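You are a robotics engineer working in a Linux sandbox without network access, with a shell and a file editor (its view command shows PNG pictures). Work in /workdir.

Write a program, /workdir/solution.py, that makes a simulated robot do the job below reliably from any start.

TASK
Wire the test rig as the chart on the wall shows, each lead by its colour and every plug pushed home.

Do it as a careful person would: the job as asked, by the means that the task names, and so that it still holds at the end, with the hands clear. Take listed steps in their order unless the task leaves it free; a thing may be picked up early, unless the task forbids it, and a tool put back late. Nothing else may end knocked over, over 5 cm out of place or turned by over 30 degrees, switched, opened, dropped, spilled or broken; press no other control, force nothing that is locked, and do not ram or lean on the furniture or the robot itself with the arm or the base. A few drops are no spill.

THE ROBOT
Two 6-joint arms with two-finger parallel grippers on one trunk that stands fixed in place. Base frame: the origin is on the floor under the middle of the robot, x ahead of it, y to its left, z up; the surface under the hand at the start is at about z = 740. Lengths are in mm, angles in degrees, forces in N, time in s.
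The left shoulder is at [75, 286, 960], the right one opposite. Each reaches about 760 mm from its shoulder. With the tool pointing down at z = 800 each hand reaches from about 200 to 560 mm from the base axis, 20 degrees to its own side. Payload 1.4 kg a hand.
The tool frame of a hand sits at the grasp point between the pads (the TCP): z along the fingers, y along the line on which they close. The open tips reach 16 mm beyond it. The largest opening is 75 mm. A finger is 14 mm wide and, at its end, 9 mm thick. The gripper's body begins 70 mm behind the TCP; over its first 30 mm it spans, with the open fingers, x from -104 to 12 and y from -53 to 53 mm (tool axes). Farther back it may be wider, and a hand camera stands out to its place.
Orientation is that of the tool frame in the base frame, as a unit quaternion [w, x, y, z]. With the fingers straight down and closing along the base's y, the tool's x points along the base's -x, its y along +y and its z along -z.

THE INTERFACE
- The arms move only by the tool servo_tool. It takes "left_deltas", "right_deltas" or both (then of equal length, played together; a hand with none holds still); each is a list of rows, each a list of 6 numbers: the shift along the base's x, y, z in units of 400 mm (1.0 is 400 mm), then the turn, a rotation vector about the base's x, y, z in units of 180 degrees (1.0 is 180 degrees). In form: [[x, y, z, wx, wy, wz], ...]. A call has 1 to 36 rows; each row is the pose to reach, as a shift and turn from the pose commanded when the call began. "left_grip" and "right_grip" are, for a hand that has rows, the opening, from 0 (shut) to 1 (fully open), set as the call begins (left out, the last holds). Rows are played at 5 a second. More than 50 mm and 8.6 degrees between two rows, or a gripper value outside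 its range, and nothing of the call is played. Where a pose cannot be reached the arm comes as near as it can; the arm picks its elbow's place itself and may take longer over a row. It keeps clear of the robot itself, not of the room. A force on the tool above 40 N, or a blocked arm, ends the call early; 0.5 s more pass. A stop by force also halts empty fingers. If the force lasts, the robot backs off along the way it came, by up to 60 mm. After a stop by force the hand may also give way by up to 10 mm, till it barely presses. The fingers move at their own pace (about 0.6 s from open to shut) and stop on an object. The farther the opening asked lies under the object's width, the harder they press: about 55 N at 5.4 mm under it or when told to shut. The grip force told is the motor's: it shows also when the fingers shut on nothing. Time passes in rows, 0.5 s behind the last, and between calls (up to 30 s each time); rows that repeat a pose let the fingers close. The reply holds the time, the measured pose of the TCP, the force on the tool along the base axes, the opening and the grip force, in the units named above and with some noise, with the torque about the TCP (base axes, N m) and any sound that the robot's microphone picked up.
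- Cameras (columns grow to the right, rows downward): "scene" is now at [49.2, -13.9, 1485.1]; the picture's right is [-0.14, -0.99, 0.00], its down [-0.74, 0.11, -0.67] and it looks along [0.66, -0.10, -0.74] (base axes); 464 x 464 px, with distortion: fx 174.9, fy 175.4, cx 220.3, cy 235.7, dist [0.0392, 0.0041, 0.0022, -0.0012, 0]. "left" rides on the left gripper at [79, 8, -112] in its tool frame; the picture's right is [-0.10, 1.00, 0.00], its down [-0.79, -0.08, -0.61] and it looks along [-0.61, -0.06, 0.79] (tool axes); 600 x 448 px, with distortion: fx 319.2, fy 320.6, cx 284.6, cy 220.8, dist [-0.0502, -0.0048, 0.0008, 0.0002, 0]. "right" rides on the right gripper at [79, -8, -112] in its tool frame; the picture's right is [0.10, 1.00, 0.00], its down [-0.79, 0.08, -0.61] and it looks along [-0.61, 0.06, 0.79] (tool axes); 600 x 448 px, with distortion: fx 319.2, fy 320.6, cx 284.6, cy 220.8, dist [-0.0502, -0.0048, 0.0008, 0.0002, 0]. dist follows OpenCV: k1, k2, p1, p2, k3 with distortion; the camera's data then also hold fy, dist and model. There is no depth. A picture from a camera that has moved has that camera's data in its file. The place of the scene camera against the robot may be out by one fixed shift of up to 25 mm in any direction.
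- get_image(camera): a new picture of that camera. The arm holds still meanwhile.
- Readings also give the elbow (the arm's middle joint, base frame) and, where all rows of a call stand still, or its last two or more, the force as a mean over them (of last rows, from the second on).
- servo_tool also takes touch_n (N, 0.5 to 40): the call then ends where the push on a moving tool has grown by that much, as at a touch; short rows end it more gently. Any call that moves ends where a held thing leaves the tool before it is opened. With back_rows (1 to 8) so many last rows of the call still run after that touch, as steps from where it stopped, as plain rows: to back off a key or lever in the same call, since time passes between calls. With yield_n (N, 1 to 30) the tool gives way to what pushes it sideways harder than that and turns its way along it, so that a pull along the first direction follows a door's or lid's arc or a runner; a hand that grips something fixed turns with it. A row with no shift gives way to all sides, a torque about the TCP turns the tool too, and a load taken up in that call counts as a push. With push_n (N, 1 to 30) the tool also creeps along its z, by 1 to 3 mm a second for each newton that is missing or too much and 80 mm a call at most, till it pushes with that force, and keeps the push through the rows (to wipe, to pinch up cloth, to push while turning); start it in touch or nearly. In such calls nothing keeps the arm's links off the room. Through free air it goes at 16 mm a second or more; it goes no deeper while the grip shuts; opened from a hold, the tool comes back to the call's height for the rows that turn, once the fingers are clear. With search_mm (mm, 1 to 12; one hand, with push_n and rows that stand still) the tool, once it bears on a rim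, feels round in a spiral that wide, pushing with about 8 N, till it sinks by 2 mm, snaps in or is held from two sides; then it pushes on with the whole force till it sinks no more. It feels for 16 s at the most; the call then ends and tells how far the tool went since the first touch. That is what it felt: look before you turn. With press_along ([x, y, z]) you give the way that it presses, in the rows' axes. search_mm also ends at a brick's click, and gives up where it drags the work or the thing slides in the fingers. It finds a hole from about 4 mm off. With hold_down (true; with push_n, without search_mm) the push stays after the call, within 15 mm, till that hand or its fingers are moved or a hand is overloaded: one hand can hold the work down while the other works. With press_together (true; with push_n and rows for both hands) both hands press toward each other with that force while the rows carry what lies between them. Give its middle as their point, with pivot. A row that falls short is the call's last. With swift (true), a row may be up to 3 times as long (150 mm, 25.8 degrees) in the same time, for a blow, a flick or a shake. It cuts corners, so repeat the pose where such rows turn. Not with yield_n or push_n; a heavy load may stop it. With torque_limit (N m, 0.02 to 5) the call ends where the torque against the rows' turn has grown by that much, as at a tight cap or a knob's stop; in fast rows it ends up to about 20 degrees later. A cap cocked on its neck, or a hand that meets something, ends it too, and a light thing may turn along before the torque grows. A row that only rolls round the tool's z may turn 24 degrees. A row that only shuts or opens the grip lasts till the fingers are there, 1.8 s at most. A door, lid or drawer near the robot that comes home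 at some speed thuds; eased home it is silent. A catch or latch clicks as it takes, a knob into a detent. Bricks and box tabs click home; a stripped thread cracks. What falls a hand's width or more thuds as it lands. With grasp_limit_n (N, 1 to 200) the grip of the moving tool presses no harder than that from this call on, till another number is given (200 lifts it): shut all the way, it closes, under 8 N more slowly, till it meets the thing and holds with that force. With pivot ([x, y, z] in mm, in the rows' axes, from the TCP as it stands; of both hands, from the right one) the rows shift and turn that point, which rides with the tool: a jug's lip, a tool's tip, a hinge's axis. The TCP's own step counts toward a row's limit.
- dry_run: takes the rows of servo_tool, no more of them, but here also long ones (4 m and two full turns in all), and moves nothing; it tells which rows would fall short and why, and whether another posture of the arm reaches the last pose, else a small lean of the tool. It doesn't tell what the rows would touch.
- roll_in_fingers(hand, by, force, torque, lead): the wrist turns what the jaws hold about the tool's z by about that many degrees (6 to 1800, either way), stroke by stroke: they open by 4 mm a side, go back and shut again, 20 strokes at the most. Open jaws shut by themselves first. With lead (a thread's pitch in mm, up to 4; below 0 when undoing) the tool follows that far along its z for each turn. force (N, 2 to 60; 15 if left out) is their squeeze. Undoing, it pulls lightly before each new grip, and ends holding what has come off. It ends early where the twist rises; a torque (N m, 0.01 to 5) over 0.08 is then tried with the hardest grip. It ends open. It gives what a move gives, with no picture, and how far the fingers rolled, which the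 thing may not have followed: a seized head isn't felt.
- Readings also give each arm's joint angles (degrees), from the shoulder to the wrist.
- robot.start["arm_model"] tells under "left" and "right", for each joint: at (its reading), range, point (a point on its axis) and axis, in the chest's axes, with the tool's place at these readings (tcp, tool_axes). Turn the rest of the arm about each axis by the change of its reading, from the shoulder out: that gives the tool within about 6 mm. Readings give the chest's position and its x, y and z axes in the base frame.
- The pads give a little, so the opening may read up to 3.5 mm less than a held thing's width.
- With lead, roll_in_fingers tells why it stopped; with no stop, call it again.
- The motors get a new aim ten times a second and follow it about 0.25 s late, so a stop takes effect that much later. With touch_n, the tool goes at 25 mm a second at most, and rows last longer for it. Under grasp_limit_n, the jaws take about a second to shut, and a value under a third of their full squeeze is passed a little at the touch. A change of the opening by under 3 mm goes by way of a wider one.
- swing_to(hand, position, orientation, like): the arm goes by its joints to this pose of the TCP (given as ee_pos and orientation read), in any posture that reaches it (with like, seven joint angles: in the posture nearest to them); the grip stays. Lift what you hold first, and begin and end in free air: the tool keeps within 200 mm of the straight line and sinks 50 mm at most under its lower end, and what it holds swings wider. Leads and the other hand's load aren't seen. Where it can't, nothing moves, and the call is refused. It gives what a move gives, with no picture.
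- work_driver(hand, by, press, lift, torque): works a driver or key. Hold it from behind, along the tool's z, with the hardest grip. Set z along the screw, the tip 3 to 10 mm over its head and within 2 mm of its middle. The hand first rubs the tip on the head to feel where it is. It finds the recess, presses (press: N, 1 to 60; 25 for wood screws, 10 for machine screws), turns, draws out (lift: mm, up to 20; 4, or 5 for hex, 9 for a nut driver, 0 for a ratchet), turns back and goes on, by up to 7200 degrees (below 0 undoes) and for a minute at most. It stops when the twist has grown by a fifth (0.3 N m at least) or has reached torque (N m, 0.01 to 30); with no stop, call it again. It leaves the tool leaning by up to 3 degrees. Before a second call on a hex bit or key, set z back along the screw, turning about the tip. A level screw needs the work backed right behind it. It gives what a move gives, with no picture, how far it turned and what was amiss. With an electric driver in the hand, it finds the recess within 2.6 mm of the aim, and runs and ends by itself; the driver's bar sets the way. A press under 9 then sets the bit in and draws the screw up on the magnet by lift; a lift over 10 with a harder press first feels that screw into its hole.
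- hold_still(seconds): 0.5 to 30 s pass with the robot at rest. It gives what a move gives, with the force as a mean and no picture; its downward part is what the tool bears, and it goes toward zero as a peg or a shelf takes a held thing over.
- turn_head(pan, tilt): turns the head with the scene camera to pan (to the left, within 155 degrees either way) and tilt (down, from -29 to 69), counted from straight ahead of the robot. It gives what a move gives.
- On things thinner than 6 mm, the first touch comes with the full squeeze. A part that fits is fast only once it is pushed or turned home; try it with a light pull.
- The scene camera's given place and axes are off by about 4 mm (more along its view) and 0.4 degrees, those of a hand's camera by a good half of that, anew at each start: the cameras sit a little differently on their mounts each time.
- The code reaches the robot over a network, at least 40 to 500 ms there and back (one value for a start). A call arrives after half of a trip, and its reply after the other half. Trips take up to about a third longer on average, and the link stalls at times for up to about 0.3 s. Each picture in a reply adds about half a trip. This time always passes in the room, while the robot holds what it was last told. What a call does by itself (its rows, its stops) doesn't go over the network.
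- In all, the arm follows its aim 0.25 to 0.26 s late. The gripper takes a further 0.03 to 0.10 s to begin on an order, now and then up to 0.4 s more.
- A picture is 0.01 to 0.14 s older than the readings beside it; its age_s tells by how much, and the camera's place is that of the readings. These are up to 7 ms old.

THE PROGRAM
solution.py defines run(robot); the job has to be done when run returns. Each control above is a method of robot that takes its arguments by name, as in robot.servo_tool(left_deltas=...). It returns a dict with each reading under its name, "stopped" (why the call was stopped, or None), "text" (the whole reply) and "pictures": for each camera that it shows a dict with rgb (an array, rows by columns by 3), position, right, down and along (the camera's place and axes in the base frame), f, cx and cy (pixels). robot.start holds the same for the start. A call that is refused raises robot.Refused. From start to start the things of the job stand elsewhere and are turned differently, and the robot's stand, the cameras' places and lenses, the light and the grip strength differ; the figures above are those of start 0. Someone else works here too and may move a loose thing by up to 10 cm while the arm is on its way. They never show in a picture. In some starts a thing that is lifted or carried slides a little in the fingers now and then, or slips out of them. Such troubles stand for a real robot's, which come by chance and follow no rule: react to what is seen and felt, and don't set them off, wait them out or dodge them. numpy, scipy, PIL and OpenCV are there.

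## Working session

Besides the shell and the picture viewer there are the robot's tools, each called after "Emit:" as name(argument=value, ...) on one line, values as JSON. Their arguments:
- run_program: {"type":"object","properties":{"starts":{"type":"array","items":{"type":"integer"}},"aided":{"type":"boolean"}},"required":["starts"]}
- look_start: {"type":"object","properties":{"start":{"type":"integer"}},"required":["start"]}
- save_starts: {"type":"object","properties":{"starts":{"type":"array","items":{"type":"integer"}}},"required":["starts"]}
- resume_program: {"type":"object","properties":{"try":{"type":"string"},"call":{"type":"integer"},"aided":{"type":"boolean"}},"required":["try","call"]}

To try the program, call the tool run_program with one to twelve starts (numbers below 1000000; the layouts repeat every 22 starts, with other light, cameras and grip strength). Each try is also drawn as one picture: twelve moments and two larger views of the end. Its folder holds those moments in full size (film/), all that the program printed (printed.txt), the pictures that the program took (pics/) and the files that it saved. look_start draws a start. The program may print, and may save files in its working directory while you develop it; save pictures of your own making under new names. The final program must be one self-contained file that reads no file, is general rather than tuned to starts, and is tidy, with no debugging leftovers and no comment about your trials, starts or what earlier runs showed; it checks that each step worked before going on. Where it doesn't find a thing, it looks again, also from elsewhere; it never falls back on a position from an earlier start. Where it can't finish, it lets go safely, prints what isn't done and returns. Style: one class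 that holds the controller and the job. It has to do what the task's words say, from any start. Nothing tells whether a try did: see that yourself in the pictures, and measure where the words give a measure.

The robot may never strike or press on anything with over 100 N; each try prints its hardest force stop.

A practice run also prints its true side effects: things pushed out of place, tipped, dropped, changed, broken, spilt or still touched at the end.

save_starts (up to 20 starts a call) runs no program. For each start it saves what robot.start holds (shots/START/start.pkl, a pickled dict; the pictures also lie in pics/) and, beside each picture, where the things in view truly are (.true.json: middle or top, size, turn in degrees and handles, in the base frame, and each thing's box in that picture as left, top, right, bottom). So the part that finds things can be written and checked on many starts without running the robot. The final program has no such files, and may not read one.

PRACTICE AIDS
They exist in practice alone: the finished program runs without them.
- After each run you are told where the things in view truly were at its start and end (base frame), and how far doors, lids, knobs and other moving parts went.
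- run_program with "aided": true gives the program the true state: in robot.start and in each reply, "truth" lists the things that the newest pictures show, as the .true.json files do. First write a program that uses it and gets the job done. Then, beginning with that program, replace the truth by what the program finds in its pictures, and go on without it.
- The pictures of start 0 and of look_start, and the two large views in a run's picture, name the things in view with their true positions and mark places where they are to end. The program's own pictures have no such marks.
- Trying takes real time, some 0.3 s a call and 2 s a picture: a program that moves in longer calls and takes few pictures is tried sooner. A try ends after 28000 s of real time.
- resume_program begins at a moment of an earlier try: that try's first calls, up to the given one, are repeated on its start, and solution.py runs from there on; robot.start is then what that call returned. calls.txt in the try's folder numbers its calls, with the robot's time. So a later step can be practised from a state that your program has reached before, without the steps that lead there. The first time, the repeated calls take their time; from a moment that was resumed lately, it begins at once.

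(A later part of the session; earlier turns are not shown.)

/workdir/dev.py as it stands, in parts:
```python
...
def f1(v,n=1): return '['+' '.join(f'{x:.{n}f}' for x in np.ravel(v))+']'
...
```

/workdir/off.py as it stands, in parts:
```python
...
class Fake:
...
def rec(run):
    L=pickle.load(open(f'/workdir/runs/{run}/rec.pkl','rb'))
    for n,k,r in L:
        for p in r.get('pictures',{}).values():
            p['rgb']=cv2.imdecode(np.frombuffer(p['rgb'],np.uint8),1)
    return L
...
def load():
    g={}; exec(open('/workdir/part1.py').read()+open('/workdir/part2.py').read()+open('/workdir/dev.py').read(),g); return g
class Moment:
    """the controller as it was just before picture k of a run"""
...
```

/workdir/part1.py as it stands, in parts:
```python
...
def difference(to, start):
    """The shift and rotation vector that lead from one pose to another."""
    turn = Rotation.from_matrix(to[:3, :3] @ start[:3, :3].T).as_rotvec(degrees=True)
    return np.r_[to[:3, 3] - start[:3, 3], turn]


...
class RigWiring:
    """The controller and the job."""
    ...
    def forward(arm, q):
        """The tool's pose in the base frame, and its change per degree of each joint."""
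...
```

View /workdir/runs/020_start1/film.png

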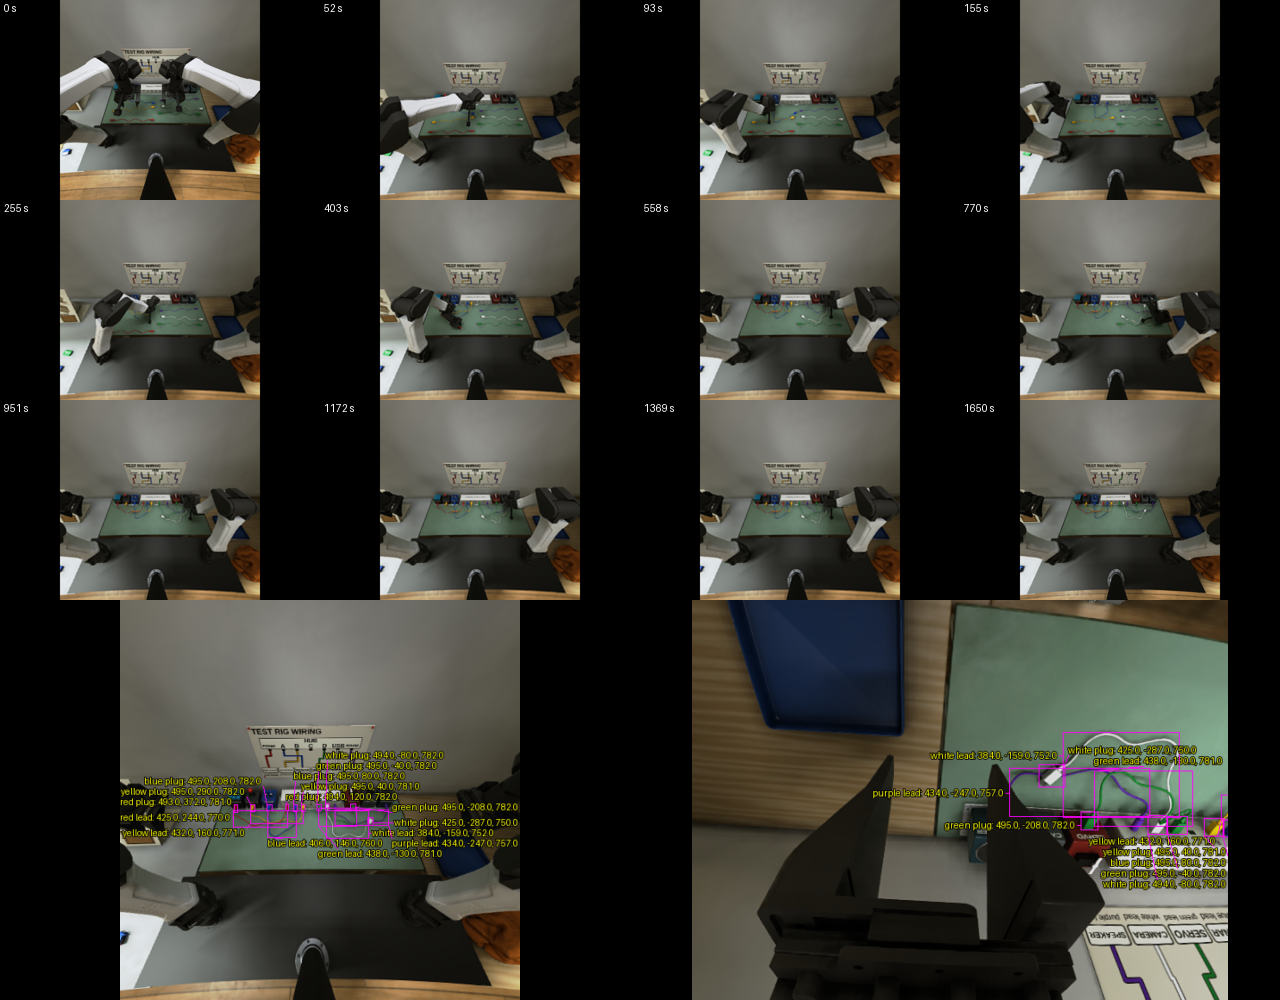

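```bash
cd /workdir && for s in 0 1 4; do echo "#### $s"; grep -v '^ *[0-9]*/ *[0-9]*    \?[a-z]' runs/020_start$s/printed.txt | grep -v ' seen ' | cut -c1-150 | sed 's/  */ /g' | awk '{printf "%s | ", $0} END {print ""}' | cut -c1-5200; done
```

```text
#### 0
 9/ 3 chart ['red', 'blue', 'yellow', None, 'green', 'white', 'purple'] ['red', 'yellow', 'blue', 'green', 'white', 'purple'] |  30/ 13 base [-556.1 100.2 -780.0 -1.1] {'red': [('[-206 52]', -86, 1.11), ('[-222 404]', 93, 1.06)], 'yellow': [('[-159 55]', -86, 1.13), ('[-187 40 |  30/ 13 ===== blue SONAR clock 56.1 real 79 |  32/ 14 taking blue left [0 -45 0] |  51/ 20 ===== blue A clock 97.8 real 138 |  53/ 21 taking blue left [0 -45 0] |  76/ 27 ===== yellow JOYSTICK clock 136.5 real 197 |  78/ 28 taking yellow left [-4 -45 -9] | yellow plug for JOYSTICK: the yellow plug did not go into JOYSTICK |  177/ 40 ===== yellow JOYSTICK clock 283.5 real 420 |  179/ 41 taking yellow left [0 -45 0] | yellow plug for JOYSTICK: the arm was stopped: stopped in row 6 (left hand): the arm was blocked; the commanded pose is now the measured one |  256/ 53 ===== yellow B clock 402.5 real 616 |  258/ 54 taking yellow left [0 -45 0] | yellow plug for B: the fingers did not get around the yellow plug |  274/ 61 ===== yellow B clock 427.8 real 650 |  276/ 62 taking yellow left [0 -45 0] |  299/ 68 ===== red BATTERY clock 471.6 real 704 |  301/ 69 taking red left [-4 -45 -9] | red plug for BATTERY: the fingers did not get around the red plug |  317/ 76 ===== red BATTERY clock 500.3 real 736 |  319/ 77 taking red left [-4 -45 -9] | red plug for BATTERY: the fingers did not get around the red plug |  335/ 84 ===== red POWER clock 529.8 real 765 |  337/ 85 taking red left [0 -45 0] | red plug for POWER: the fingers did not get around the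 red plug |  353/ 92 ===== red POWER clock 555.9 real 792 |  355/ 93 taking red left [0 -45 0] | red plug for POWER: the fingers did not get around the red plug |  371/100 ===== purple SPEAKER clock 583.0 real 822 |  374/101 taking purple right [0 -45 0] |  401/109 ===== purple SOUND clock 636.3 real 902 |  403/110 taking purple right [0 -45 0] | While pushing: the arm was stopped: stopped in row 11 (right hand): the arm was blocked; the commanded pose is now the measured one |  462/121 ===== white CAMERA clock 733.2 real 1059 |  464/122 taking white right [0 -45 0] | white plug for CAMERA: the fingers did not get around the white plug |  480/129 ===== white CAMERA clock 761.7 real 1096 |  482/130 taking white right [0 -45 0] | white plug for CAMERA: the fingers did not get around the white plug |  498/137 ===== white USB clock 791.4 real 1132 |  500/138 taking white right [0 -45 0] | white plug for USB: the white plug was lost from view |  512/143 ===== white USB clock 815.5 real 1159 |  514/144 taking white right [0 -45 0] | white plug for USB: the white plug was lost from view |  522/147 ===== green SERVO clock 835.9 real 1178 |  524/148 taking green right [0 -45 0] |  552/158 ===== green D clock 887.0 real 1245 |  554/159 taking green right [0 -45 0] | green plug for D: the fingers did not get around the green plug |  570/166 ===== green D clock 914.7 real 1280 |  572/167 taking green right [0 -45 0] | green plug for D: the fingers did not get around the green plug |  588/174 ===== yellow JOYSTICK clock 944.7 real 1316 |  591/175 taking yellow left [0 -45 0] | yellow plug for JOYSTICK: the fingers did not get around the yellow plug |  607/182 ===== yellow JOYSTICK clock 974.8 real 1351 |  609/183 taking yellow left [0 -45 0] |  654/195 ===== red BATTERY clock 1046.9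 real 1448 |  656/196 taking red left [-4 -45 -9] | red plug for BATTERY: the fingers did not get around the red plug |  672/203 ===== red BATTERY clock 1074.7 real 1489 |  674/204 taking red left [-4 -45 -9] | red plug for BATTERY: the fingers did not get around the red plug |  690/211 ===== red POWER clock 1104.7 real 1532 |  692/212 taking red left [0 -45 0] | red plug for POWER: the fingers did not get around the red plug |  708/219 ===== red POWER clock 1131.8 real 1569 |  710/220 taking red left [0 -45 0] |  729/226 ===== white CAMERA clock 1172.5 real 1629 |  732/227 taking white right [0 -45 0] | white plug for CAMERA: the fingers did not get around the white plug |  748/234 ===== white CAMERA clock 1202.9 real 1669 |  750/235 taking white right [0 -45 0] | white plug for CAMERA: the fingers did not get around the white plug |  766/242 ===== white USB clock 1232.3 real 1705 |  768/243 taking white right [0 -45 0] | white plug for USB: the white plug was lost from view |  776/246 ===== white USB clock 1252.3 real 1727 |  778/247 taking white right [0 -45 0] | white plug for USB: the fingers did not get around the white plug |  794/254 ===== green D clock 1281.2 real 1762 |  796/255 taking green right [0 -45 0] | green plug for D: the fingers did not get around the green plug |  812/262 ===== green D clock 1311.3 real 1796 |  814/263 taking green right [0 -45 0] | green plug for D: the fingers did not get around the green plug |  830/270 ===== red BATTERY clock 1341.1 real 1825 |  833/271 turning red | red plug for BATTERY: the fingers did not get around the red plug |  851/279 ===== red BATTERY clock 1376.6 real 1872 |  853/280 turning red | red plug for BATTERY: the fingers did not get around the red plug | While taking the hand up: a pose is out of reach |  870/288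 ===== white CAMERA clock 1407.9 real 1924 |  873/289 taki
#### 1
 10/ 3 chart ['red', 'blue', 'yellow', None, 'green', 'white', 'purple'] ['red', 'yellow', 'blue', 'green', 'white', 'purple'] |  31/ 13 base [-502.2 -1.2 -780.2 -0.3] {'red': [('[-274 29]', -91, 1.09), ('[-275 382]', 88, 1.07)], 'yellow': [('[-151 27]', -85, 1.12), ('[-191 377 |  31/ 13 ===== blue SONAR clock 66.8 real 89 |  33/ 14 taking blue left [0 -45 0] |  52/ 20 ===== blue A clock 110.6 real 149 |  54/ 21 taking blue left [0 -45 0] |  73/ 27 ===== yellow JOYSTICK clock 150.6 real 208 |  75/ 28 taking yellow left [0 -45 0] |  116/ 37 ===== yellow B clock 231.6 real 330 |  118/ 38 taking yellow left [0 -45 0] |  137/ 44 ===== red BATTERY clock 273.1 real 383 |  139/ 45 taking red left [0 -45 0] | While pushing: the arm was stopped: stopped in row 11 (left hand): the arm was blocked; the commanded pose is now the measured one |  172/ 53 ===== red POWER clock 348.2 real 501 |  174/ 54 taking red left [0 -45 0] | red plug for POWER: the fingers did not get around the red plug |  190/ 61 ===== red POWER clock 381.6 real 544 |  192/ 62 taking red left [0 -45 0] |  213/ 68 ===== purple SPEAKER clock 434.8 real 626 |  216/ 69 taking purple right [0 -45 0] |  235/ 75 ===== purple SOUND clock 481.9 real 683 |  237/ 76 taking purple right [0 -45 0] |  256/ 82 ===== white CAMERA clock 524.8 real 733 |  258/ 83 taking white right [0 -45 0] | white plug for CAMERA: the white plug did not go into CAMERA |  339/ 95 ===== white CAMERA clock 664.4 real 907 |  341/ 96 taking white right [0 -45 0] | While pushing: the arm was stopped: stopped in row 12 (right hand): the arm was blocked (hand on something outside); the commanded pose is now the mea | white plug for CAMERA: there is no plug in CAMERA |  370/104 ===== white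 USB clock 716.6 real 989 |  372/105 taking white right [0 -45 0] | white plug for USB: the white plug was lost from view |  380/108 ===== white USB clock 736.7 real 1018 |  382/109 taking white right [0 -45 0] | white plug for USB: the white plug was lost from view |  390/112 ===== green SERVO clock 757.9 real 1046 |  392/113 taking green right [0 -45 0] |  415/121 ===== green D clock 807.9 real 1116 |  417/122 taking green right [0 -45 0] |  444/130 ===== white CAMERA clock 859.4 real 1182 |  446/131 taking white right [0 -45 0] | white plug for CAMERA: the white plug did not go into CAMERA |  533/143 ===== white CAMERA clock 998.1 real 1369 |  535/144 taking white right [0 -45 0] | white plug for CAMERA: the arm was stopped: stopped in row 6 (right hand): the arm was blocked; the commanded pose is now the measured one |  559/149 ===== white USB clock 1045.6 real 1420 |  561/150 taking white right [0 -45 0] | white plug for USB: the white plug was lost from view |  569/153 ===== white USB clock 1065.7 real 1440 |  571/154 taking white right [0 -45 0] | white plug for USB: the white plug was lost from view |  579/157 ===== white CAMERA clock 1086.6 real 1469 |  581/158 taking white right [0 -45 0] | white plug for CAMERA: the arm was stopped: stopped in row 6 (right hand): the arm was blocked; the commanded pose is now the measured one |  605/163 ===== white CAMERA clock 1134.0 real 1547 |  607/164 taking white right [0 -45 0] | white plug for CAMERA: the arm was stopped: stopped in row 6 (right hand): the arm was blocked; the commanded pose is now the measured one |  686/174 ===== white USB clock 1259.1 real 1727 |  688/175 taking white right [0 -45 0] | white plug for USB: the white plug was lost from view |  696/178 ===== white USB clock 1279.0 real 1753 |  698/179 taking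 white right [0 -45 0] | white plug for USB: the white plug was lost from view |  706/182 ===== white CAMERA clock 1300.0 real 1778 |  708/183 taking white right [0 -45 0] | white plug for CAMERA: the arm was stopped: stopped in row 6 (right hand): the arm was blocked; the commanded pose is now the measured one |  759/191 ===== white CAMERA clock 1388.1 real 1900 |  761/192 taking white right [0 -45 0] | white plug for CAMERA: the arm was stopped: stopped in row 6 (right hand): the arm was blocked; the commanded pose is now the measured one |  806/200 ===== white USB clock 1467.5 real 2020 |  808/201 taking white right [0 -45 0] | white plug for USB: the white plug was lost from view |  816/204 ===== white USB clock 1487.5 real 2047 |  818/205 taking white right [0 -45 0] |  886/221 ===== red BATTERY clock 1611.6 real 2288 | While pushing: the arm was stopped: stopped in row 10 (left hand): the force on the tool passed its limit at 40 N (the readings are from after the sto |  898/224 ===== purple SPEAKER clock 1633.3 real 2314 |  901/225 ===== purple SOUND clock 1641.2 real 2321 | Not done: the white plug is not home in CAMERA | clock 1649.9 calls 904 pics 227 real 2329 | 
#### 4
 10/ 3 chart ['red', 'blue', 'yellow', None, 'green', 'white', 'purple'] ['red', 'yellow', 'blue', 'green', 'white', 'purple'] |  31/ 13 base [-499.3 150.2 -779.2 0.9] {'red': [('[-183 45]', -83, 1.13), ('[-240 392]', 97, 1.07)], 'yellow': [('[-146 56]', -85, 1.07), ('[-153 409 |  31/ 13 ===== blue SONAR clock 64.8 real 83 |  33/ 14 taking blue left [0 -40 0] |  52/ 20 ===== blue A clock 107.7 real 142 |  54/ 21 taking blue left [0 -45 0] |  77/ 27 ===== yellow JOYSTICK clock 151.8 real 208 |  79/ 28 taking yellow left [-3 -40 -10] |  98/ 34 ===== yellow B clock 193.4 real 273 |  100/ 35 taking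 yellow left [0 -45 0] |  127/ 43 ===== red BATTERY clock 241.4 real 341 |  129/ 44 turning red |  145/ 50 taking red left [0 -45 0] | red plug for BATTERY: the red plug is not where it was seen |  149/ 51 ===== red BATTERY clock 286.7 real 401 |  151/ 52 taking red left [0 -45 0] | red plug for BATTERY: the rig was lost from view |  168/ 57 ===== red POWER clock 327.4 real 470 |  170/ 58 taking red left [0 -45 0] | red plug for POWER: there is no plug in POWER |  199/ 66 ===== red POWER clock 386.2 real 569 |  201/ 67 turning red | red plug for POWER: the red plug is out of reach |  205/ 68 ===== purple SPEAKER clock 398.0 real 584 |  208/ 69 taking purple right [0 -45 0] |  233/ 77 ===== purple SOUND clock 450.8 real 655 |  235/ 78 taking purple right [0 -45 0] | purple plug for SOUND: the arm was stopped: stopped in row 6 (right hand): the arm was blocked; the commanded pose is now the measured one |  263/ 84 ===== purple SOUND clock 508.3 real 724 |  265/ 85 taking purple right [0 -45 0] |  341/100 ===== white CAMERA clock 630.8 real 880 |  343/101 taking white right [0 -45 0] | white plug for CAMERA: the fingers did not get around the white plug |  359/108 ===== white CAMERA clock 660.3 real 919 |  361/109 taking white right [0 -45 0] | white plug for CAMERA: the white plug did not go into CAMERA |  463/123 ===== white USB clock 820.3 real 1166 |  465/124 taking white right [0 -45 0] | white plug for USB: the white plug was lost from view |  473/127 ===== white USB clock 841.1 real 1187 |  475/128 taking white right [0 -45 0] | white plug for USB: the white plug was lost from view |  483/131 ===== green SERVO clock 863.0 real 1207 |  485/132 taking green right [0 -45 0] | green plug for SERVO: the fingers did not get around the green plug |  501/139 ===== green SERVO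 clock 892.3 real 1240 |  503/140 taking green right [0 -45 0] | While pushing: the arm was stopped: stopped in row 11 (right hand): the arm was blocked; the commanded pose is now the measured one |  533/148 ===== green D clock 960.0 real 1329 |  535/149 taking green right [0 -45 0] | green plug for D: the fingers did not get around the green plug |  551/156 ===== green D clock 991.5 real 1363 |  553/157 taking green right [0 -45 0] | green plug for D: the fingers did not get around the green plug |  569/164 ===== red BATTERY clock 1025.6 real 1397 |  572/165 taking red left [0 -45 0] | While pushing: the arm was stopped: stopped in row 11 (left hand): the arm was blocked; the commanded pose is now the measured one |  605/173 ===== red POWER clock 1093.6 real 1488 |  607/174 taking red left [0 -45 0] | red plug for POWER: the fingers did not get around the red plug |  623/181 ===== red POWER clock 1121.1 real 1548 |  625/182 taking red left [0 -45 0] | red plug for POWER: the fingers did not get around the red plug |  641/189 ===== white CAMERA clock 1147.7 real 1587 |  644/190 taking white right [0 -45 0] | white plug for CAMERA: the fingers did not get around the white plug |  660/197 ===== white CAMERA clock 1179.0 real 1627 |  662/198 taking white right [0 -45 0] | white plug for CAMERA: the fingers did not get around the white plug |  678/205 ===== white USB clock 1206.2 real 1666 |  680/206 taking white right [0 -45 0] | white plug for USB: the white plug was lost from view |  688/209 ===== white USB clock 1226.3 real 1689 |  690/210 taking white right [0 -45 0] | white plug for USB: the white plug was lost from view |  698/213 ===== green D clock 1248.2 real 1711 |  700/214 taking green right [0 -45 0] | green plug for D: the fingers did not get around the green plug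 |  716/221 ===== green D clock 1281.7 real 1748 |  718/222 taking green right [0 -45 0] | green plug for D: the fingers did not get around the green plug |  734/229 ===== red POWER clock 1316.2 real 1786 |  737/230 taking red left [0 -45 0] |  758/236 ===== white CAMERA clock 1363.6 real 1847 |  761/237 taking white right [0 -45 0] | white plug for CAMERA: the fingers did not get around the white plug |  777/244 ===== white CAMERA clock 1395.5 real 1892 |  779/245 taking white right [0 -45 0] | While pushing: the arm was stopped: stopped in row 10 (right hand): the force on the tool passed its limit at 40 N (the readings are from after the st |  810/253 ===== white USB clock 1454.7 real 1982 |  812/254 taking white right [0 -45 0] | white plug for USB: the white plug was lost from view |  820/257 ===== white USB clock 1476.0 real 2004 |  822/258 taking white right [0 -45 0] | white plug for USB: the white plug was lost from view |  830/261 ===== green D clock 1499.2 real 2029 |
```

```bash
cd /workdir && awk -F'/' '$1+0>=256 && $1+0<=371' runs/020_start0/printed.txt | grep -v 'rig\|held\|push\|touch\|before' | sed 's/  */ /g' | cut -c1-110; awk -F'/' '$1+0>=462 && $1+0<=522' runs/020_start0/printed.txt | grep -v 'rig \|held\|push\|touch\|before' | sed 's/  */ /g' | cut -c1-110
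```

```text
 256/ 53 ===== yellow B clock 402.5 real 616
 258/ 54 seen yellow [-160 61] [('[-160 63]', -71, 1.11), ('[-76 296]', 4, 1.09)]
 258/ 54 taking yellow left [0 -45 0]
 260/ 55 hover [-161.4 62.0 -35.4] -67 1.09 0.87
 262/ 56 at 14 [-163.6 60.8 -34.7] -67 0.82 miss [3.1 9.8 20.2]
 264/ 57 at 0 [-163.7 60.6 -34.4] -67 0.81 miss [6.6 8.5 12.8]
 266/ 58 at 12 [-163.2 60.5 -34.1] -67 0.75 miss [3.1 6.8 19.1]
 268/ 59 at 0 [-163.5 60.3 -34.0] -67 0.74 miss [7.3 8.2 12.9]
 270/ 60 at 12 [-163.2 60.9 -33.6] -66 0.81 miss [5.2 5.6 17.5]
 272/ 61 at 0 [-163.4 60.9 -32.6] -66 0.86 miss [8.7 7.5 11.8]
 274/ 61 ===== yellow B clock 427.8 real 650
 276/ 62 seen yellow [-160 63] [('[-75 297]', -1, 1.1), ('[-161 63]', -69, 1.09)]
 276/ 62 taking yellow left [0 -45 0]
 278/ 63 hover [-162.4 64.6 -34.0] -68 1.05 0.78
 280/ 64 at 14 [-164.9 64.4 -33.8] -68 0.81 miss [2.0 5.0 18.1]
 282/ 65 at 0 [-165.0 63.9 -33.4] -67 0.63 miss [-0.3 3.9 2.3]
 283/ 65 width 15.8 54.5
 299/ 68 gap B [(-0.7, 0.78), (-0.5, 0.78), (3.2, 0.67), (6.4, 0.6), (10.8, 0.6)] cover 0.98 T[545 -60 783] -9
 299/ 68 ===== red BATTERY clock 471.6 real 704
 301/ 69 seen red [-222 404] [('[-223 404]', 93, 1.09)]
 301/ 69 taking red left [-4 -45 -9]
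 303/ 70 hover [-226.8 408.2 -36.9] 92 1.08 0.89
 305/ 71 at 14 [-226.2 408.2 -35.7] 92 0.91 miss [2.9 -3.7 20.0]
 307/ 72 at 0 [-226.3 407.8 -35.5] 92 0.82 miss [3.0 -3.2 5.6]
 309/ 73 at 12 [-226.3 407.7 -35.5] 92 0.88 miss [1.8 -5.9 18.3]
 311/ 74 at 0 [-226.2 407.7 -35.4] 92 0.84 miss [2.6 -3.7 7.4]
 313/ 75 at 12 [-226.3 408.2 -35.8] 92 0.91 miss [1.6 -3.9 17.9]
 315/ 76 at 0 [-226.1 408.4 -35.5] 92 0.85 miss [1.8 -1.6 4.4]
 317/ 76 ===== red BATTERY clock 500.3 real 736
 319/ 77 seen red [-223 404] [('[-223 404]', 93, 1.09)]
 319/ 77 taking red left [-4 -45 -9]
 321/ 78 hover [-227.0 407.3 -36.9] 92 1.07 0.83
 323/ 79 at 14 [-226.5 407.9 -36.4] 92 0.89 miss [1.3 0.1 17.3]
 325/ 80 at 0 [-226.3 407.8 -35.4] 92 0.89 miss [1.0 -1.8 4.9]
 327/ 81 at 12 [-226.8 407.6 -35.5] 92 0.85 miss [1.9 -1.7 20.1]
 329/ 82 at 0 [-226.2 407.3 -35.5] 92 0.85 miss [3.5 -0.6 5.7]
 331/ 83 at 12 [-226.2 407.1 -35.8] 92 0.91 miss [2.6 -0.5 18.0]
 333/ 84 at 0 [-226.1 407.1 -35.8] 92 0.81 miss [2.8 0.6 6.4]
 335/ 84 ===== red POWER clock 529.8 real 765
 337/ 85 seen red [-206 52] [('[-206 53]', -87, 1.11)]
 337/ 85 taking red left [0 -45 0]
 339/ 86 hover [-207.5 56.7 -34.9] -90 0.96 0.55
 341/ 87 at 14 [-207.8 55.3 -34.0] -89 0.72 miss [-3.3 3.7 19.3]
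 343/ 88 at 0 [-209.2 54.1 -33.4] -89 0.79 miss [0.9 7.9 10.0]
 345/ 89 at 12 [-209.0 53.2 -32.7] -89 0.81 miss [0.9 4.5 19.1]
 347/ 90 at 0 [-209.4 51.8 -33.3] -88 0.81 miss [-4.6 -0.1 6.1]
 349/ 91 at 12 [-209.1 51.4 -32.9] -88 0.83 miss [-3.0 1.1 13.9]
 351/ 92 at 0 [-209.4 50.0 -33.5] -88 0.96 miss [-3.2 0.6 3.6]
 353/ 92 ===== red POWER clock 555.9 real 792
 355/ 93 seen red [-206 53] [('[-206 53]', -86, 1.13)]
 355/ 93 taking red left [0 -45 0]
 357/ 94 hover [-207.5 55.7 -34.9] -90 0.99 0.6
 359/ 95 at 14 [-207.9 54.3 -34.1] -89 0.77 miss [-1.7 0.5 17.8]
 361/ 96 at 0 [-209.7 53.3 -33.7] -89 0.69 miss [-4.0 1.2 1.9]
 363/ 97 at 12 [-209.5 52.5 -33.0] -88 0.79 miss [-0.2 1.6 15.6]
 365/ 98 at 0 [-209.6 51.4 -33.5] -88 0.85 miss [0.3 3.4 7.7]
 367/ 99 at 12 [-209.2 50.4 -33.1] -88 0.87 miss [-0.9 -0.0 16.5]
 369/100 at 0 [-209.5 49.5 -33.4] -88 0.98 miss [-2.8 -1.4 3.9]
 371/100 ===== purple SPEAKER clock 583.0 real 822
 462/121 gap SOUND [(-1.0, 0.72), (0.9, 0.62), (2.8, 0.6), (7.1, 0.49), (9.0, 0.55)] cover 0.97 
 462/121 ===== white CAMERA clock 733.2 real 1059
 464/122 seen white [-180 -410] [('[-181 -410]', -95, 1.05), ('[-145 -57]', 85, 0.94)]
 464/122 taking white right [0 -45 0]
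 466/123 hover [-181.3 -410.4 -33.5] -97 0.96 0.82
 468/124 at 14 [-182.2 -410.5 -32.9] -96 0.7 miss [-0.3 -0.3 16.8]
 470/125 at 0 [-182.2 -411.2 -32.6] -97 0.83 miss [0.2 4.8 4.3]
 472/126 at 12 [-182.3 -411.5 -32.9] -97 0.68 miss [0.1 -0.7 15.7]
 474/127 at 0 [-182.6 -411.7 -32.8] -97 0.76 miss [0.7 3.8 6.1]
 476/128 at 12 [-182.2 -412.0 -33.1] -96 0.75 miss [0.7 3.0 17.5]
 478/129 at 0 [-182.1 -412.1 -32.7] -95 0.72 miss [0.8 3.0 6.3]
 480/129 ===== white CAMERA clock 761.7 real 1096
 482/130 seen white [-181 -410] [('[-181 -410]', -95, 1.06), ('[-144 -56]', 83, 0.94)]
 482/130 taking white right [0 -45 0]
 484/131 hover [-181.4 -410.1 -33.4] -98 0.96 0.82
 486/132 at 14 [-182.6 -411.3 -33.3] -98 0.85 miss [-1.2 0.8 18.3]
 488/133 at 0 [-182.5 -411.7 -33.1] -97 0.87 miss [-0.7 3.4 6.7]
 490/134 at 12 [-182.5 -412.0 -33.3] -96 0.85 miss [-0.7 4.1 17.8]
 492/135 at 0 [-182.1 -411.9 -33.2] -96 0.8 miss [-0.5 3.0 6.2]
 494/136 at 12 [-182.3 -412.3 -33.1] -96 0.75 miss [-0.8 4.8 16.9]
 496/137 at 0 [-182.2 -411.8 -33.0] -95 0.78 miss [-0.6 0.5 4.9]
 498/137 ===== white USB clock 791.4 real 1132
 500/138 seen white [-144 -56] [('[-145 -61]', 85, 1.09)]
 500/138 taking white right [0 -45 0]
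 502/139 hover [-145.9 -50.3 -34.6] 87 0.73 0.48
 504/140 at 14 [-147.2 -51.6 -35.0] 86 0.58 miss [3.6 -4.3 22.4]
 506/141 at 0 [-147.2 -51.6 -35.0] 86 None miss [2.5 -4.9 9.7]
 508/142 at 12 [-147.1 -52.2 -34.7] 86 0.72 miss [2.9 -2.8 17.9]
 512/143 ===== white USB clock 815.5 real 1159
 514/144 seen white [-145 -61] [('[-146 -61]', 85, 1.09)]
 514/144 taking white right [0 -45 0]
 516/145 hover [-145.9 -50.6 -34.9] 87 0.77 0.5
 518/146 at 14 [-145.9 -50.6 -34.9] 87 None miss [5.3 -6.8 23.7]
 522/147 ===== green SERVO clock 835.9 real 1178
```

```bash
cd /workdir && cat > t14.py <<'E'
from off import *
g=load(); M=Moment(sys.argv[1],g)
for k in eval(sys.argv[2]):
    if k not in M.snaps: continue
    d=pickle.loads(M.snaps[k]); h=M.L[M.pics[k]][1]['camera']; a=d['arms'][h]
    print(k,h[0],'q',np.round(a.q),'aim-q',a.aim-a.q,'sag',a.sag)
E
python t14.py 020_start0 "list(range(54,62))+list(range(69,77))+list(range(122,130))"
```

```text
54 l q [49. 43. 53. 77. 97. 52.] aim-q [ 0.44  0.35  1.08  0.31 -2.07  0.13] sag [-0.   -0.1  -0.12  0.16 -0.01 -0.04]
55 l q [ 38.  30. 117. -11.  66. -20.] aim-q [ 0.97  0.4   0.82  1.25  1.27 -0.82] sag [-0.   -0.13 -0.04  0.24 -0.01 -0.04]
56 l q [ 38.  35. 120. -21.  69. -16.] aim-q [ 1.53  0.59  0.29  1.98  2.05 -0.35] sag [ 0.08 -0.12 -0.07  0.32  0.07 -0.12]
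57 l q [ 39.  37. 121. -24.  69. -17.] aim-q [ 1.57  1.32  0.14  2.44  2.28 -0.29] sag [ 0.16 -0.04 -0.07  0.32  0.15 -0.12]
58 l q [ 39.  35. 121. -22.  69. -17.] aim-q [ 1.6  -0.36 -0.94  2.74  2.11 -0.4 ] sag [ 0.24  0.03 -0.07  0.4   0.23 -0.12]
59 l q [ 39.  37. 121. -24.  70. -16.] aim-q [ 1.49  1.51 -0.54  1.94  1.98 -0.51] sag [ 0.32  0.11 -0.07  0.4   0.31 -0.12]
60 l q [ 40.  35. 120. -21.  70. -16.] aim-q [ 1.4  -0.55 -0.46  2.43  1.86 -0.46] sag [ 0.32  0.11 -0.07  0.48  0.39 -0.12]
61 l q [ 40.  37. 121. -24.  70. -15.] aim-q [ 1.39  1.37  0.34  2.76  1.94 -0.47] sag [ 0.32  0.19 -0.07  0.48  0.47 -0.12]
69 l q [  1.   3. 111.  62.  91.   4.] aim-q [-0.61  0.16  1.94  0.37 -0.82 -1.32] sag [ 0.07  0.38 -0.3   1.04  0.23 -0.22]
70 l q [ 21.  23. 125.  46. 136. 114.] aim-q [-0.36 -1.21  3.44 -3.34 -1.3  -2.24] sag [ 0.07  0.3  -0.22  0.96  0.23 -0.22]
71 l q [ 21.  28. 129.  37. 136. 112.] aim-q [-1.   -0.9   3.46 -4.18 -2.53 -3.02] sag [-0.01  0.22 -0.14  0.88  0.15 -0.3 ]
72 l q [ 21.  31. 129.  34. 136. 112.] aim-q [-1.02 -0.83  3.28 -3.98 -2.39 -2.91] sag [-0.01  0.22 -0.06  0.8   0.07 -0.38]
73 l q [ 21.  28. 129.  36. 136. 112.] aim-q [-0.87 -2.25  3.76 -3.96 -2.29 -3.05] sag [-0.01  0.14  0.02  0.72 -0.01 -0.46]
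74 l q [ 21.  30. 129.  34. 136. 112.] aim-q [-1.   -0.65  3.53 -4.43 -2.57 -2.96] sag [-0.01  0.14  0.1   0.64 -0.09 -0.54]
75 l q [ 21.  28. 129.  36. 136. 112.] aim-q [-0.88 -2.12  3.37 -3.69 -2.38 -2.75] sag [-0.01  0.06  0.18  0.56 -0.17 -0.62]
76 l q [ 21.  31. 130.  33. 135. 112.] aim-q [-0.95 -0.93  3.19 -3.68 -2.31 -2.84] sag [-0.01 -0.02  0.26  0.48 -0.25 -0.7 ]
122 r q [-34.  18.  92.  64.  86. -34.] aim-q [ 0.1   1.52 -0.46  1.23  0.53 -0.54] sag [ 0.11  0.25 -0.5   0.45  0.03 -0.17]
123 r q [-17.  29. 116.  24. 136.  73.] aim-q [-0.51 -0.21  1.67 -1.03 -1.38 -0.97] sag [ 0.11  0.17 -0.42  0.37  0.03 -0.17]
124 r q [-17.  35. 116.  21. 137.  76.] aim-q [-1.03 -0.01  1.42 -1.92 -2.59 -1.02] sag [ 0.11  0.09 -0.34  0.29 -0.05 -0.25]
125 r q [-17.  37. 117.  17. 137.  75.] aim-q [-1.1  -0.38  2.25 -1.84 -2.79 -2.2 ] sag [ 0.03  0.01 -0.26  0.21 -0.13 -0.33]
126 r q [-17.  35. 116.  21. 137.  75.] aim-q [-1.12 -1.51  1.72 -1.69 -2.89 -1.59] sag [-0.05 -0.07 -0.18  0.13 -0.21 -0.33]
127 r q [-17.  37. 116.  18. 137.  75.] aim-q [-1.19 -0.01  2.23 -2.29 -2.69 -1.94] sag [-0.05 -0.15 -0.1   0.05 -0.29 -0.41]
128 r q [-17.  35. 116.  20. 137.  75.] aim-q [-1.13 -1.38  2.01 -1.42 -2.74 -1.8 ] sag [-0.05 -0.23 -0.02  0.05 -0.37 -0.49]
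129 r q [-17.  36. 117.  17. 136.  74.] aim-q [-1.11  0.07  1.95 -1.88 -2.83 -1.71] sag [-0.05 -0.3   0.06 -0.03 -0.45 -0.57]
```

```bash
cd /workdir && cat > t15.py <<'E'
from off import *
g=load(); globals().update(g); M=Moment(sys.argv[1],g); w=RigWiring(Fake(M.start))
for k in eval(sys.argv[2]):
    if k not in M.snaps: continue
    d=pickle.loads(M.snaps[k]); h=M.L[M.pics[k]][1]['camera']; a=d['arms'][h]
    print(k,M.pics[k],h[0],'cmd-meas',f1(difference(w.forward(a,a.aim)[0],w.forward(a,a.q)[0])))
for i,(n,k,r) in enumerate(M.L):
    if r.get('stopped'): print(i,r['text'][:900]); break
E
python t15.py 020_start0 "list(range(13,130,4))"
```

```text
13 30 l cmd-meas [-1.2 -2.6 -0.7 0.2 0.5 -0.1]
17 38 l cmd-meas [-2.8 -1.7 -5.5 -0.2 0.6 -0.3]
21 53 l cmd-meas [-3.6 -1.8 -4.2 0.7 0.0 0.1]
25 62 l cmd-meas [-0.1 6.6 -6.8 0.9 0.2 0.7]
29 80 l cmd-meas [-2.0 0.8 -1.8 0.9 0.3 -0.2]
33 89 l cmd-meas [1.7 1.2 -2.4 0.0 0.2 -0.3]
37 129 l cmd-meas [2.4 1.2 -2.6 0.1 0.5 -0.2]
41 179 l cmd-meas [1.7 -0.1 0.2 -0.3 0.3 0.3]
45 188 l cmd-meas [-2.2 1.0 -5.0 0.3 0.5 0.3]
49 213 l cmd-meas [3.3 0.5 -0.5 0.2 0.1 -0.1]
53 243 l cmd-meas [1.4 0.7 -2.7 0.1 0.4 -0.4]
57 264 l cmd-meas [-14.4 4.1 -17.8 3.8 1.8 -0.2]
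61 272 l cmd-meas [-16.0 6.6 -19.8 4.1 2.2 -0.3]
65 282 l cmd-meas [-10.4 1.8 -11.1 2.7 0.4 -0.8]
69 301 l cmd-meas [-11.6 1.5 -7.7 -0.7 2.5 -0.7]
73 309 l cmd-meas [-9.8 0.9 -4.0 -2.6 0.6 -0.8]
77 319 l cmd-meas [-9.1 0.4 -4.5 -0.5 1.9 -0.9]
81 327 l cmd-meas [-7.5 0.2 -6.2 -2.7 0.7 -0.3]
85 337 l cmd-meas [-10.8 -0.3 -7.2 0.2 2.9 -1.4]
89 345 l cmd-meas [-8.5 -0.3 -1.9 2.5 -0.9 -0.3]
93 355 l cmd-meas [-7.1 -0.5 -9.0 0.5 2.4 -0.6]
97 363 l cmd-meas [-7.3 -1.3 -0.2 2.0 -0.8 -0.5]
101 374 r cmd-meas [5.8 1.0 -1.8 0.6 -0.1 0.3]
105 382 r cmd-meas [4.3 -0.6 4.9 0.4 -0.9 0.2]
109 401 r cmd-meas [1.7 1.3 -4.1 -0.2 1.1 0.8]
113 409 r cmd-meas [3.2 1.3 -2.9 0.1 0.0 0.9]
117 431 r cmd-meas [1.4 2.9 -2.3 0.4 0.4 0.5]
121 462 r cmd-meas [-5.1 1.9 -6.3 0.2 2.6 0.1]
125 470 r cmd-meas [-10.2 3.1 -8.4 2.9 0.8 0.9]
129 478 r cmd-meas [-9.0 2.9 -10.1 2.9 0.5 0.6]
250 clock: 390.0
left_ee_pos: [511.7, 186.7, 791.5]
left_orientation: [0.386, -0.018, 0.922, -0.012]
left_ft_force: [-0.3, -0.6, -1.1]
left_mean force: [-7.61, -0.91, -0.7]
left_torque: [0.03, 0.08, -0.05]
left_grip_width: 15.7
left_finger_force: 55.4
left_joint angles: [16.9, 32.7, 0.0, 119.9, -16.9, 101.5, 14.5]
left_elbow: [215.1, 254.1, 1184.6]
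right_ee_pos: [241.8, -479.9, 1006.1]
right_orientation: [-0.009, -0.001, 1.0, -0.003]
right_ft_force: [0.1, 0.4, 0.7]
right_mean force: [0.31, 0.03, 0.24]
right_torque: [-0.02, 0.0, 0.0]
right_grip_width: 0.0
right_finger_force: 30.5
right_joint angles: [-38.0, 4.4, 0.0, 94.3, 81.9, 90.9, -38.1]
right_elbow: [94.9, -326.5, 1224.2]
left joints allow a turn about the tool's z of: [130.0, -100.0]
chest position: [0.0, 0.1, 960.1]
chest axes: [[1.0, 0.0, 0.0], [0.0, 1.0, 0.0], [0.0, 0.0, 1.0]]
head pan, tilt: [0.0, 55.0]
stops so far: 1
stopped in ro
```

```bash
cd /workdir && python - <<'E'
from off import *
L=pickle.load(open('runs/020_start1/rec.pkl','rb'))
print(L[46][2]['truth'][:3]); print(L[46][2]['text'][-700:])
print([ (i,r['stopped']) for i,(n,k,r) in enumerate(L) if r.get('stopped')][:3])
print(L[168][2]['text'][-420:])
E
awk -F'/' '$1+0>=91 && $1+0<=256' runs/020_start0/printed.txt | grep  'held\|push\|touch\|before' | sed 's/  */ /g; s/ T/ T/' | cut -c1-80 | head -70
```

```text
[{'name': 'red lead', 'centre': [233.0, 205.0, 743.0], 'corners': [[233.0, 359.0, 746.0], [233.0, 51.0, 746.0], [233.0, 51.0, 746.0], [233.0, 359.0, 746.0]], 'top_z': 746.0}, {'name': 'red plug', 'centre': [233.0, 380.0, 746.0], 'size': [13.0, 13.0, 46.0], 'yaw': 0.0, 'tilt': 90, 'foot_top_z': [740.0, 753.0]}, {'name': 'red plug', 'centre': [233.0, 30.0, 746.0], 'size': [13.0, 13.0, 46.0], 'yaw': -180.0, 'tilt': 90, 'foot_top_z': [740.0, 753.0]}]
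t_ft_force: [-3.7, 0.8, -1.5]
left_torque: [-0.09, 0.01, -0.06]
left_grip_width: 15.3
left_finger_force: 51.2
left_joint angles: [15.3, 25.2, 0.0, 133.8, -24.8, 99.1, 10.2]
left_elbow: [187.9, 263.3, 1197.9]
right_ee_pos: [255.7, -479.2, 1005.9]
right_orientation: [0.017, -0.022, 1.0, -0.001]
right_ft_force: [-1.6, 0.7, -1.8]
right_torque: [-0.02, -0.03, -0.02]
right_grip_width: 0.1
right_finger_force: 37.2
right_joint angles: [-37.1, 4.4, 0.0, 93.8, 80.2, 88.9, -39.6]
right_elbow: [92.9, -324.9, 1225.3]
left joints allow a turn about the tool's z of: [130.0, -110.0]
chest position: [-0.0, 0.1, 960.0]
chest axes: [[1.0, 0.0, 0.0], [0.0, 1.0, 0.0], [0.0, 0.0, 1.0]]
head pan, tilt: [0.0, 54.9]
[(168, 'stopped in row 11 (left hand): the arm was blocked; the commanded pose is now the measured one'), (360, 'stopped in row 12 (right hand): the arm was blocked (hand on something outside); the commanded pose is now the measured one'), (553, 'stopped in row 6 (right hand): the arm was blocked; the commanded pose is now the measured one')]
joint angles: [-37.2, 4.7, 0.0, 93.6, 80.4, 89.0, -39.8]
right_elbow: [92.2, -324.1, 1224.5]
left joints allow a turn about the tool's z of: [110.0, -130.0]
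chest position: [-0.0, 0.1, 960.0]
chest axes: [[1.0, -0.0002, 0.0001], [0.0002, 1.0, 0.0], [-0.0001, 0.0, 1.0]]
head pan, tilt: [0.0, 54.9]
heard: snap
stops so far: 1
stopped in row 11 (left hand): the arm was blocked; the commanded pose is now the measured one
 91/ 33 push [3.0 -0.3 2.3] [-0.9 1.6 -3.8] T[533 193 781] -88.0 99
 92/ 33 push [3.0 -1.1 3.5] [-1.1 0.4 -3.4] T[533 193 781] -88.0 99
 93/ 33 push [3.0 -1.4 3.5] [-1.0 -0.1 -3.1] T[533 192 782] -88.0 100
 94/ 33 push [3.0 -1.3 3.5] [-1.0 -0.4 -2.8] T[533 192 782] -88.0 100
 95/ 33 push [3.0 -1.1 3.5] [-0.9 -0.4 -2.7] T[533 192 782] -88.0 100
 96/ 33 push [10.0 0.0 3.5] [-0.4 2.6 -2.9] T[533 192 782] -88.0 100
 97/ 33 push [8.0 0.0 0.0] [-0.1 1.4 -2.7] T[533 192 782] -88.0 100
 100/ 34 held 0.92 [-0.5 0.0 -0.0 0.0 0.0 -0.0]
 100/ 34 before [-6.2 -0.7 2.2]
 101/ 34 touch [-0.4 -0.4 -1.6] T[533 190 783] -89.0 100
 102/ 34 push [3.0 0.2 0.8] [-0.2 0.8 -0.7] T[533 191 784] -89.0 100
 103/ 34 push [10.0 0.2 0.8] [-0.6 1.8 -0.9] T[533 191 784] -89.0 100
 104/ 34 push [8.0 0.0 0.0] [-0.5 0.4 -1.0] T[533 191 783] -89.0 100
 107/ 35 held 0.92 [-0.2 0.0 0.0 0.0 0.1 -0.0]
 107/ 35 before [-4.6 0.6 4.0]
 108/ 35 touch [-0.8 0.5 -3.0] T[533 191 781] -89.0 99
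 109/ 35 push [3.0 0.5 1.5] [-0.7 1.3 -2.6] T[533 191 782] -89.0 100
 110/ 35 push [3.0 0.6 2.8] [-0.5 1.2 -2.7] T[533 191 782] -89.0 100
 111/ 35 push [3.0 0.7 3.5] [-0.5 1.3 -2.4] T[533 191 782] -89.0 100
 112/ 35 push [3.0 0.8 3.5] [-0.4 1.3 -2.4] T[533 191 782] -89.0 100
 113/ 35 push [3.0 0.9 3.5] [-0.5 1.3 -2.4] T[533 191 782] -89.0 100
 114/ 35 push [10.0 0.9 3.5] [-0.7 1.5 -2.5] T[533 191 782] -89.0 100
 115/ 35 push [8.0 0.0 0.0] [-1.0 -0.9 -2.4] T[533 191 782] -89.0 100
 118/ 36 held 0.92 [-0.4 0.0 -0.0 0.0 -0.1 -0.0]
 118/ 36 before [-4.3 -2.7 3.3]
 119/ 36 touch [-1.6 -2.8 -4.6] T[533 188 780] -89.0 99
 120/ 36 push [3.0 0.6 2.3] [-1.8 -1.7 -3.6] T[533 188 781] -89.0 99
 121/ 36 push [3.0 0.8 3.5] [-1.5 -1.5 -1.4] T[533 188 783] -89.0 100
 122/ 36 push [3.0 0.8 3.5] [-1.5 -1.5 -1.5] T[533 188 783] -89.0 100
 123/ 36 push [3.0 0.8 3.5] [-1.5 -1.5 -1.3] T[533 188 783] -89.0 100
 124/ 36 push [3.0 0.8 3.5] [-1.5 -1.5 -1.3] T[533 188 783] -89.0 100
 125/ 36 push [10.0 0.8 3.5] [-1.8 -1.2 -1.4] T[533 188 783] -89.0 100
 126/ 36 push [8.0 0.0 0.0] [-1.2 -1.4 -0.7] T[533 189 783] -89.0 100
 129/ 37 held 1.0 [-0.6 0.0 0.0 0.0 -0.1 -0.0]
 129/ 37 before [-5.5 -0.6 5.3]
 130/ 37 touch [-1.5 -0.7 -2.5] T[533 189 782] -90.0 99
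 131/ 37 push [3.0 0.4 2.0] [-1.9 -0.4 -2.1] T[533 190 782] -90.0 99
 132/ 37 push [3.0 0.5 3.5] [-1.7 0.0 -1.6] T[533 190 783] -90.0 99
 133/ 37 push [3.0 0.5 3.5] [-1.7 0.0 -1.5] T[533 190 783] -90.0 99
 134/ 37 push [3.0 0.5 3.5] [-1.7 0.1 -1.7] T[533 190 783] -90.0 99
 135/ 37 push [3.0 0.4 3.5] [-1.7 0.0 -1.4] T[533 190 783] -90.0 99
 136/ 37 push [10.0 0.4 3.5] [-2.0 0.6 -1.7] T[533 190 783] -90.0 99
 137/ 37 push [8.0 0.0 0.0] [-1.7 -1.5 -1.7] T[533 190 783] -89.0 99
 140/ 38 held 1.0 [-0.3 0.0 0.0 0.0 0.2 -0.0]
 140/ 38 before [-4.3 -3.2 3.2]
 141/ 38 touch [-2.5 -2.3 -4.7] T[533 188 780] -90.0 99
 142/ 38 push [3.0 1.2 1.6] [-1.8 -0.2 -3.3] T[533 189 781] -90.0 100
 143/ 38 push [3.0 1.3 2.5] [-1.9 0.2 -3.2] T[533 190 781] -90.0 100
 144/ 38 push [3.0 1.2 3.3] [-2.0 0.5 -3.5] T[533 190 781] -90.0 100
 145/ 38 push [3.0 1.0 3.5] [-2.2 0.5 -3.6] T[533 190 781] -90.0 100
 146/ 38 push [3.0 0.7 3.5] [-2.1 0.6 -3.5] T[533 190 781] -90.0 100
 147/ 38 push [10.0 0.7 3.5] [-2.3 1.0 -3.7] T[533 190 781] -90.0 100
 148/ 38 push [8.0 0.0 0.0] [-1.5 -0.2 -3.1] T[533 190 781] -90.0 100
 151/ 39 held 0.84 [-0.1 0.0 0.0 0.0 0.1 -0.0]
 151/ 39 before [-3.0 0.7 5.6]
 152/ 39 touch [-2.5 0.8 -1.6] T[533 191 783] -90.0 99
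 153/ 39 push [3.0 0.6 1.8] [-2.2 1.8 -1.3] T[533 191 783] -90.0 99
 154/ 39 push [3.0 0.7 3.4] [-2.1 1.6 -1.2] T[533 191 784] -90.0 99
 155/ 39 push [3.0 0.9 3.5] [-2.2 1.7 -1.2] T[533 191 784] -90.0 99
 156/ 39 push [3.0 1.0 3.5] [-2.1 1.6 -1.1] T[533 191 784] -90.0 99
 157/ 39 push [3.0 1.3 3.5] [-2.1 1.6 -0.9] T[533 191 784] -90.0 99
 158/ 39 push [10.0 1.3 3.5] [-2.4 2.1 -0.9] T[533 191 784] -90.0 99
 159/ 39 push [8.0 0.0 0.0] [-2.3 0.8 -0.2] T[533 191 784] -90.0 99
 162/ 40 held 0.94 [-0.2 0.0 -0.1 0.0 0.2 -0.0]
 162/ 40 before [-3.7 -1.9 7.5]
 163/ 40 touch [-2.7 -2.5 -2.4] T[533 187 782] -90.0 99
 164/ 40 push [3.0 0.2 2.2] [-2.5 -1.4 -2.5] T[533 187 782] -90.0 99
 165/ 40 push [3.0 -0.0 3.5] [-2.5 -1.7 -2.3] T[533 187 783] -90.0 99
 166/ 40 push [3.0 -0.2 3.5] [-2.5 -1.8 -2.2] T[533 187 783] -90.0 99
 167/ 40 push [3.0 -0.3 3.5] [-2.6 -2.1 -2.0] T[533 187 783] -90.0 99
```

```bash
cd /workdir && python - <<'E'
from off import *
for run in ('020_start0','020_start1','020_start4'):
    L=pickle.load(open(f'runs/{run}/rec.pkl','rb'))
    print(run,[(i,[l for l in r['text'].split('\n') if l.startswith('heard')][0][7:]) for i,(n,k,r) in enumerate(L) if 'heard' in r.get('text','')])
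    print([k for k in L[168][2].keys()][-12:])
E
grep -h 'push \[2[27]' runs/020_start0/printed.txt | awk -F/ '{printf "%s ",$1}'; echo;  grep -h 'push \[2[27]' runs/020_start1/printed.txt | awk -F/ '{printf "%s ",$1}'; echo; awk -F'/' '$1+0>=78 && $1+0<=90' runs/020_start0/printed.txt | sed 's/  */ /g' | cut -c1-90
```

```text
020_start0 [(47, 'snap'), (72, 'snap'), (295, 'snap'), (397, 'snap'), (458, 'snap'), (548, 'snap'), (650, 'snap'), (725, 'snap'), (991, 'snap'), (1021, 'thud')]
['right_ft_force', 'right_torque', 'right_grip_width', 'right_finger_force', 'right_joint angles', 'right_elbow', "left joints allow a turn about the tool's z of", 'chest position', 'chest axes', 'head pan, tilt', 'truth', 'pictures']
020_start1 [(48, 'snap'), (69, 'snap'), (112, 'snap'), (133, 'snap'), (168, 'snap'), (209, 'snap'), (231, 'snap'), (252, 'snap'), (411, 'snap'), (440, 'snap'), (467, 'snap'), (469, 'pop'), (474, 'snap'), (476, 'pop'), (485, 'snap'), (486, 'pop'), (495, 'snap'), (497, 'pop'), (869, 'snap')]
['right_finger_force', 'right_joint angles', 'right_elbow', "left joints allow a turn about the tool's z of", 'chest position', 'chest axes', 'head pan, tilt', 'heard', 'stops so far', 'stopped in row 11 (left hand)', 'truth', 'pictures']
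020_start4 [(48, 'snap'), (73, 'snap'), (94, 'snap'), (123, 'snap'), (146, 'thud'), (229, 'snap'), (337, 'snap'), (529, 'snap'), (601, 'snap'), (754, 'snap'), (796, 'snap'), (926, 'snap')]
['right_mean force', 'right_torque', 'right_grip_width', 'right_finger_force', 'right_joint angles', 'right_elbow', "left joints allow a turn about the tool's z of", 'chest position', 'chest axes', 'head pan, tilt', 'truth', 'pictures']
  47   72  295  397  448  548  650  725  991 1117 
  48   69  112  133  158  209  231  252  411  440  869 
 78/ 28 seen yellow [-187 405] [('[-187 405]', 95, 1.1)]
 78/ 28 taking yellow left [-4 -45 -9]
 80/ 29 hover [-190.8 404.7 -36.2] 94 1.09 0.84
 82/ 30 at 14 [-190.3 404.1 -35.7] 94 0.84 miss [1.6 1.8 15.4]
 84/ 31 at 0 [-190.3 404.0 -36.2] 94 0.85 miss [2.1 3.7 -0.2]
 85/ 31 width 15.7 54.5
 87/ 32 rig 0.84 114 [-0.1 -0.4 -1.5 0.1 0.1 -0.2]
 87/ 32 held 0.91 [0.2 0.0 0.4 0.0 1.0 0.0]
 89/ 33 rig 0.8 101 [0.3 1.8 -0.2 0.1 0.0 0.3]
 89/ 33 held 0.85 [-0.4 0.0 -2.3 0.0 9.5 -0.0]
 89/ 33 before [-7.6 -2.5 -5.4]
 90/ 33 touch [-1.0 0.6 -4.5] T[533 193 780] -88.0 99
```

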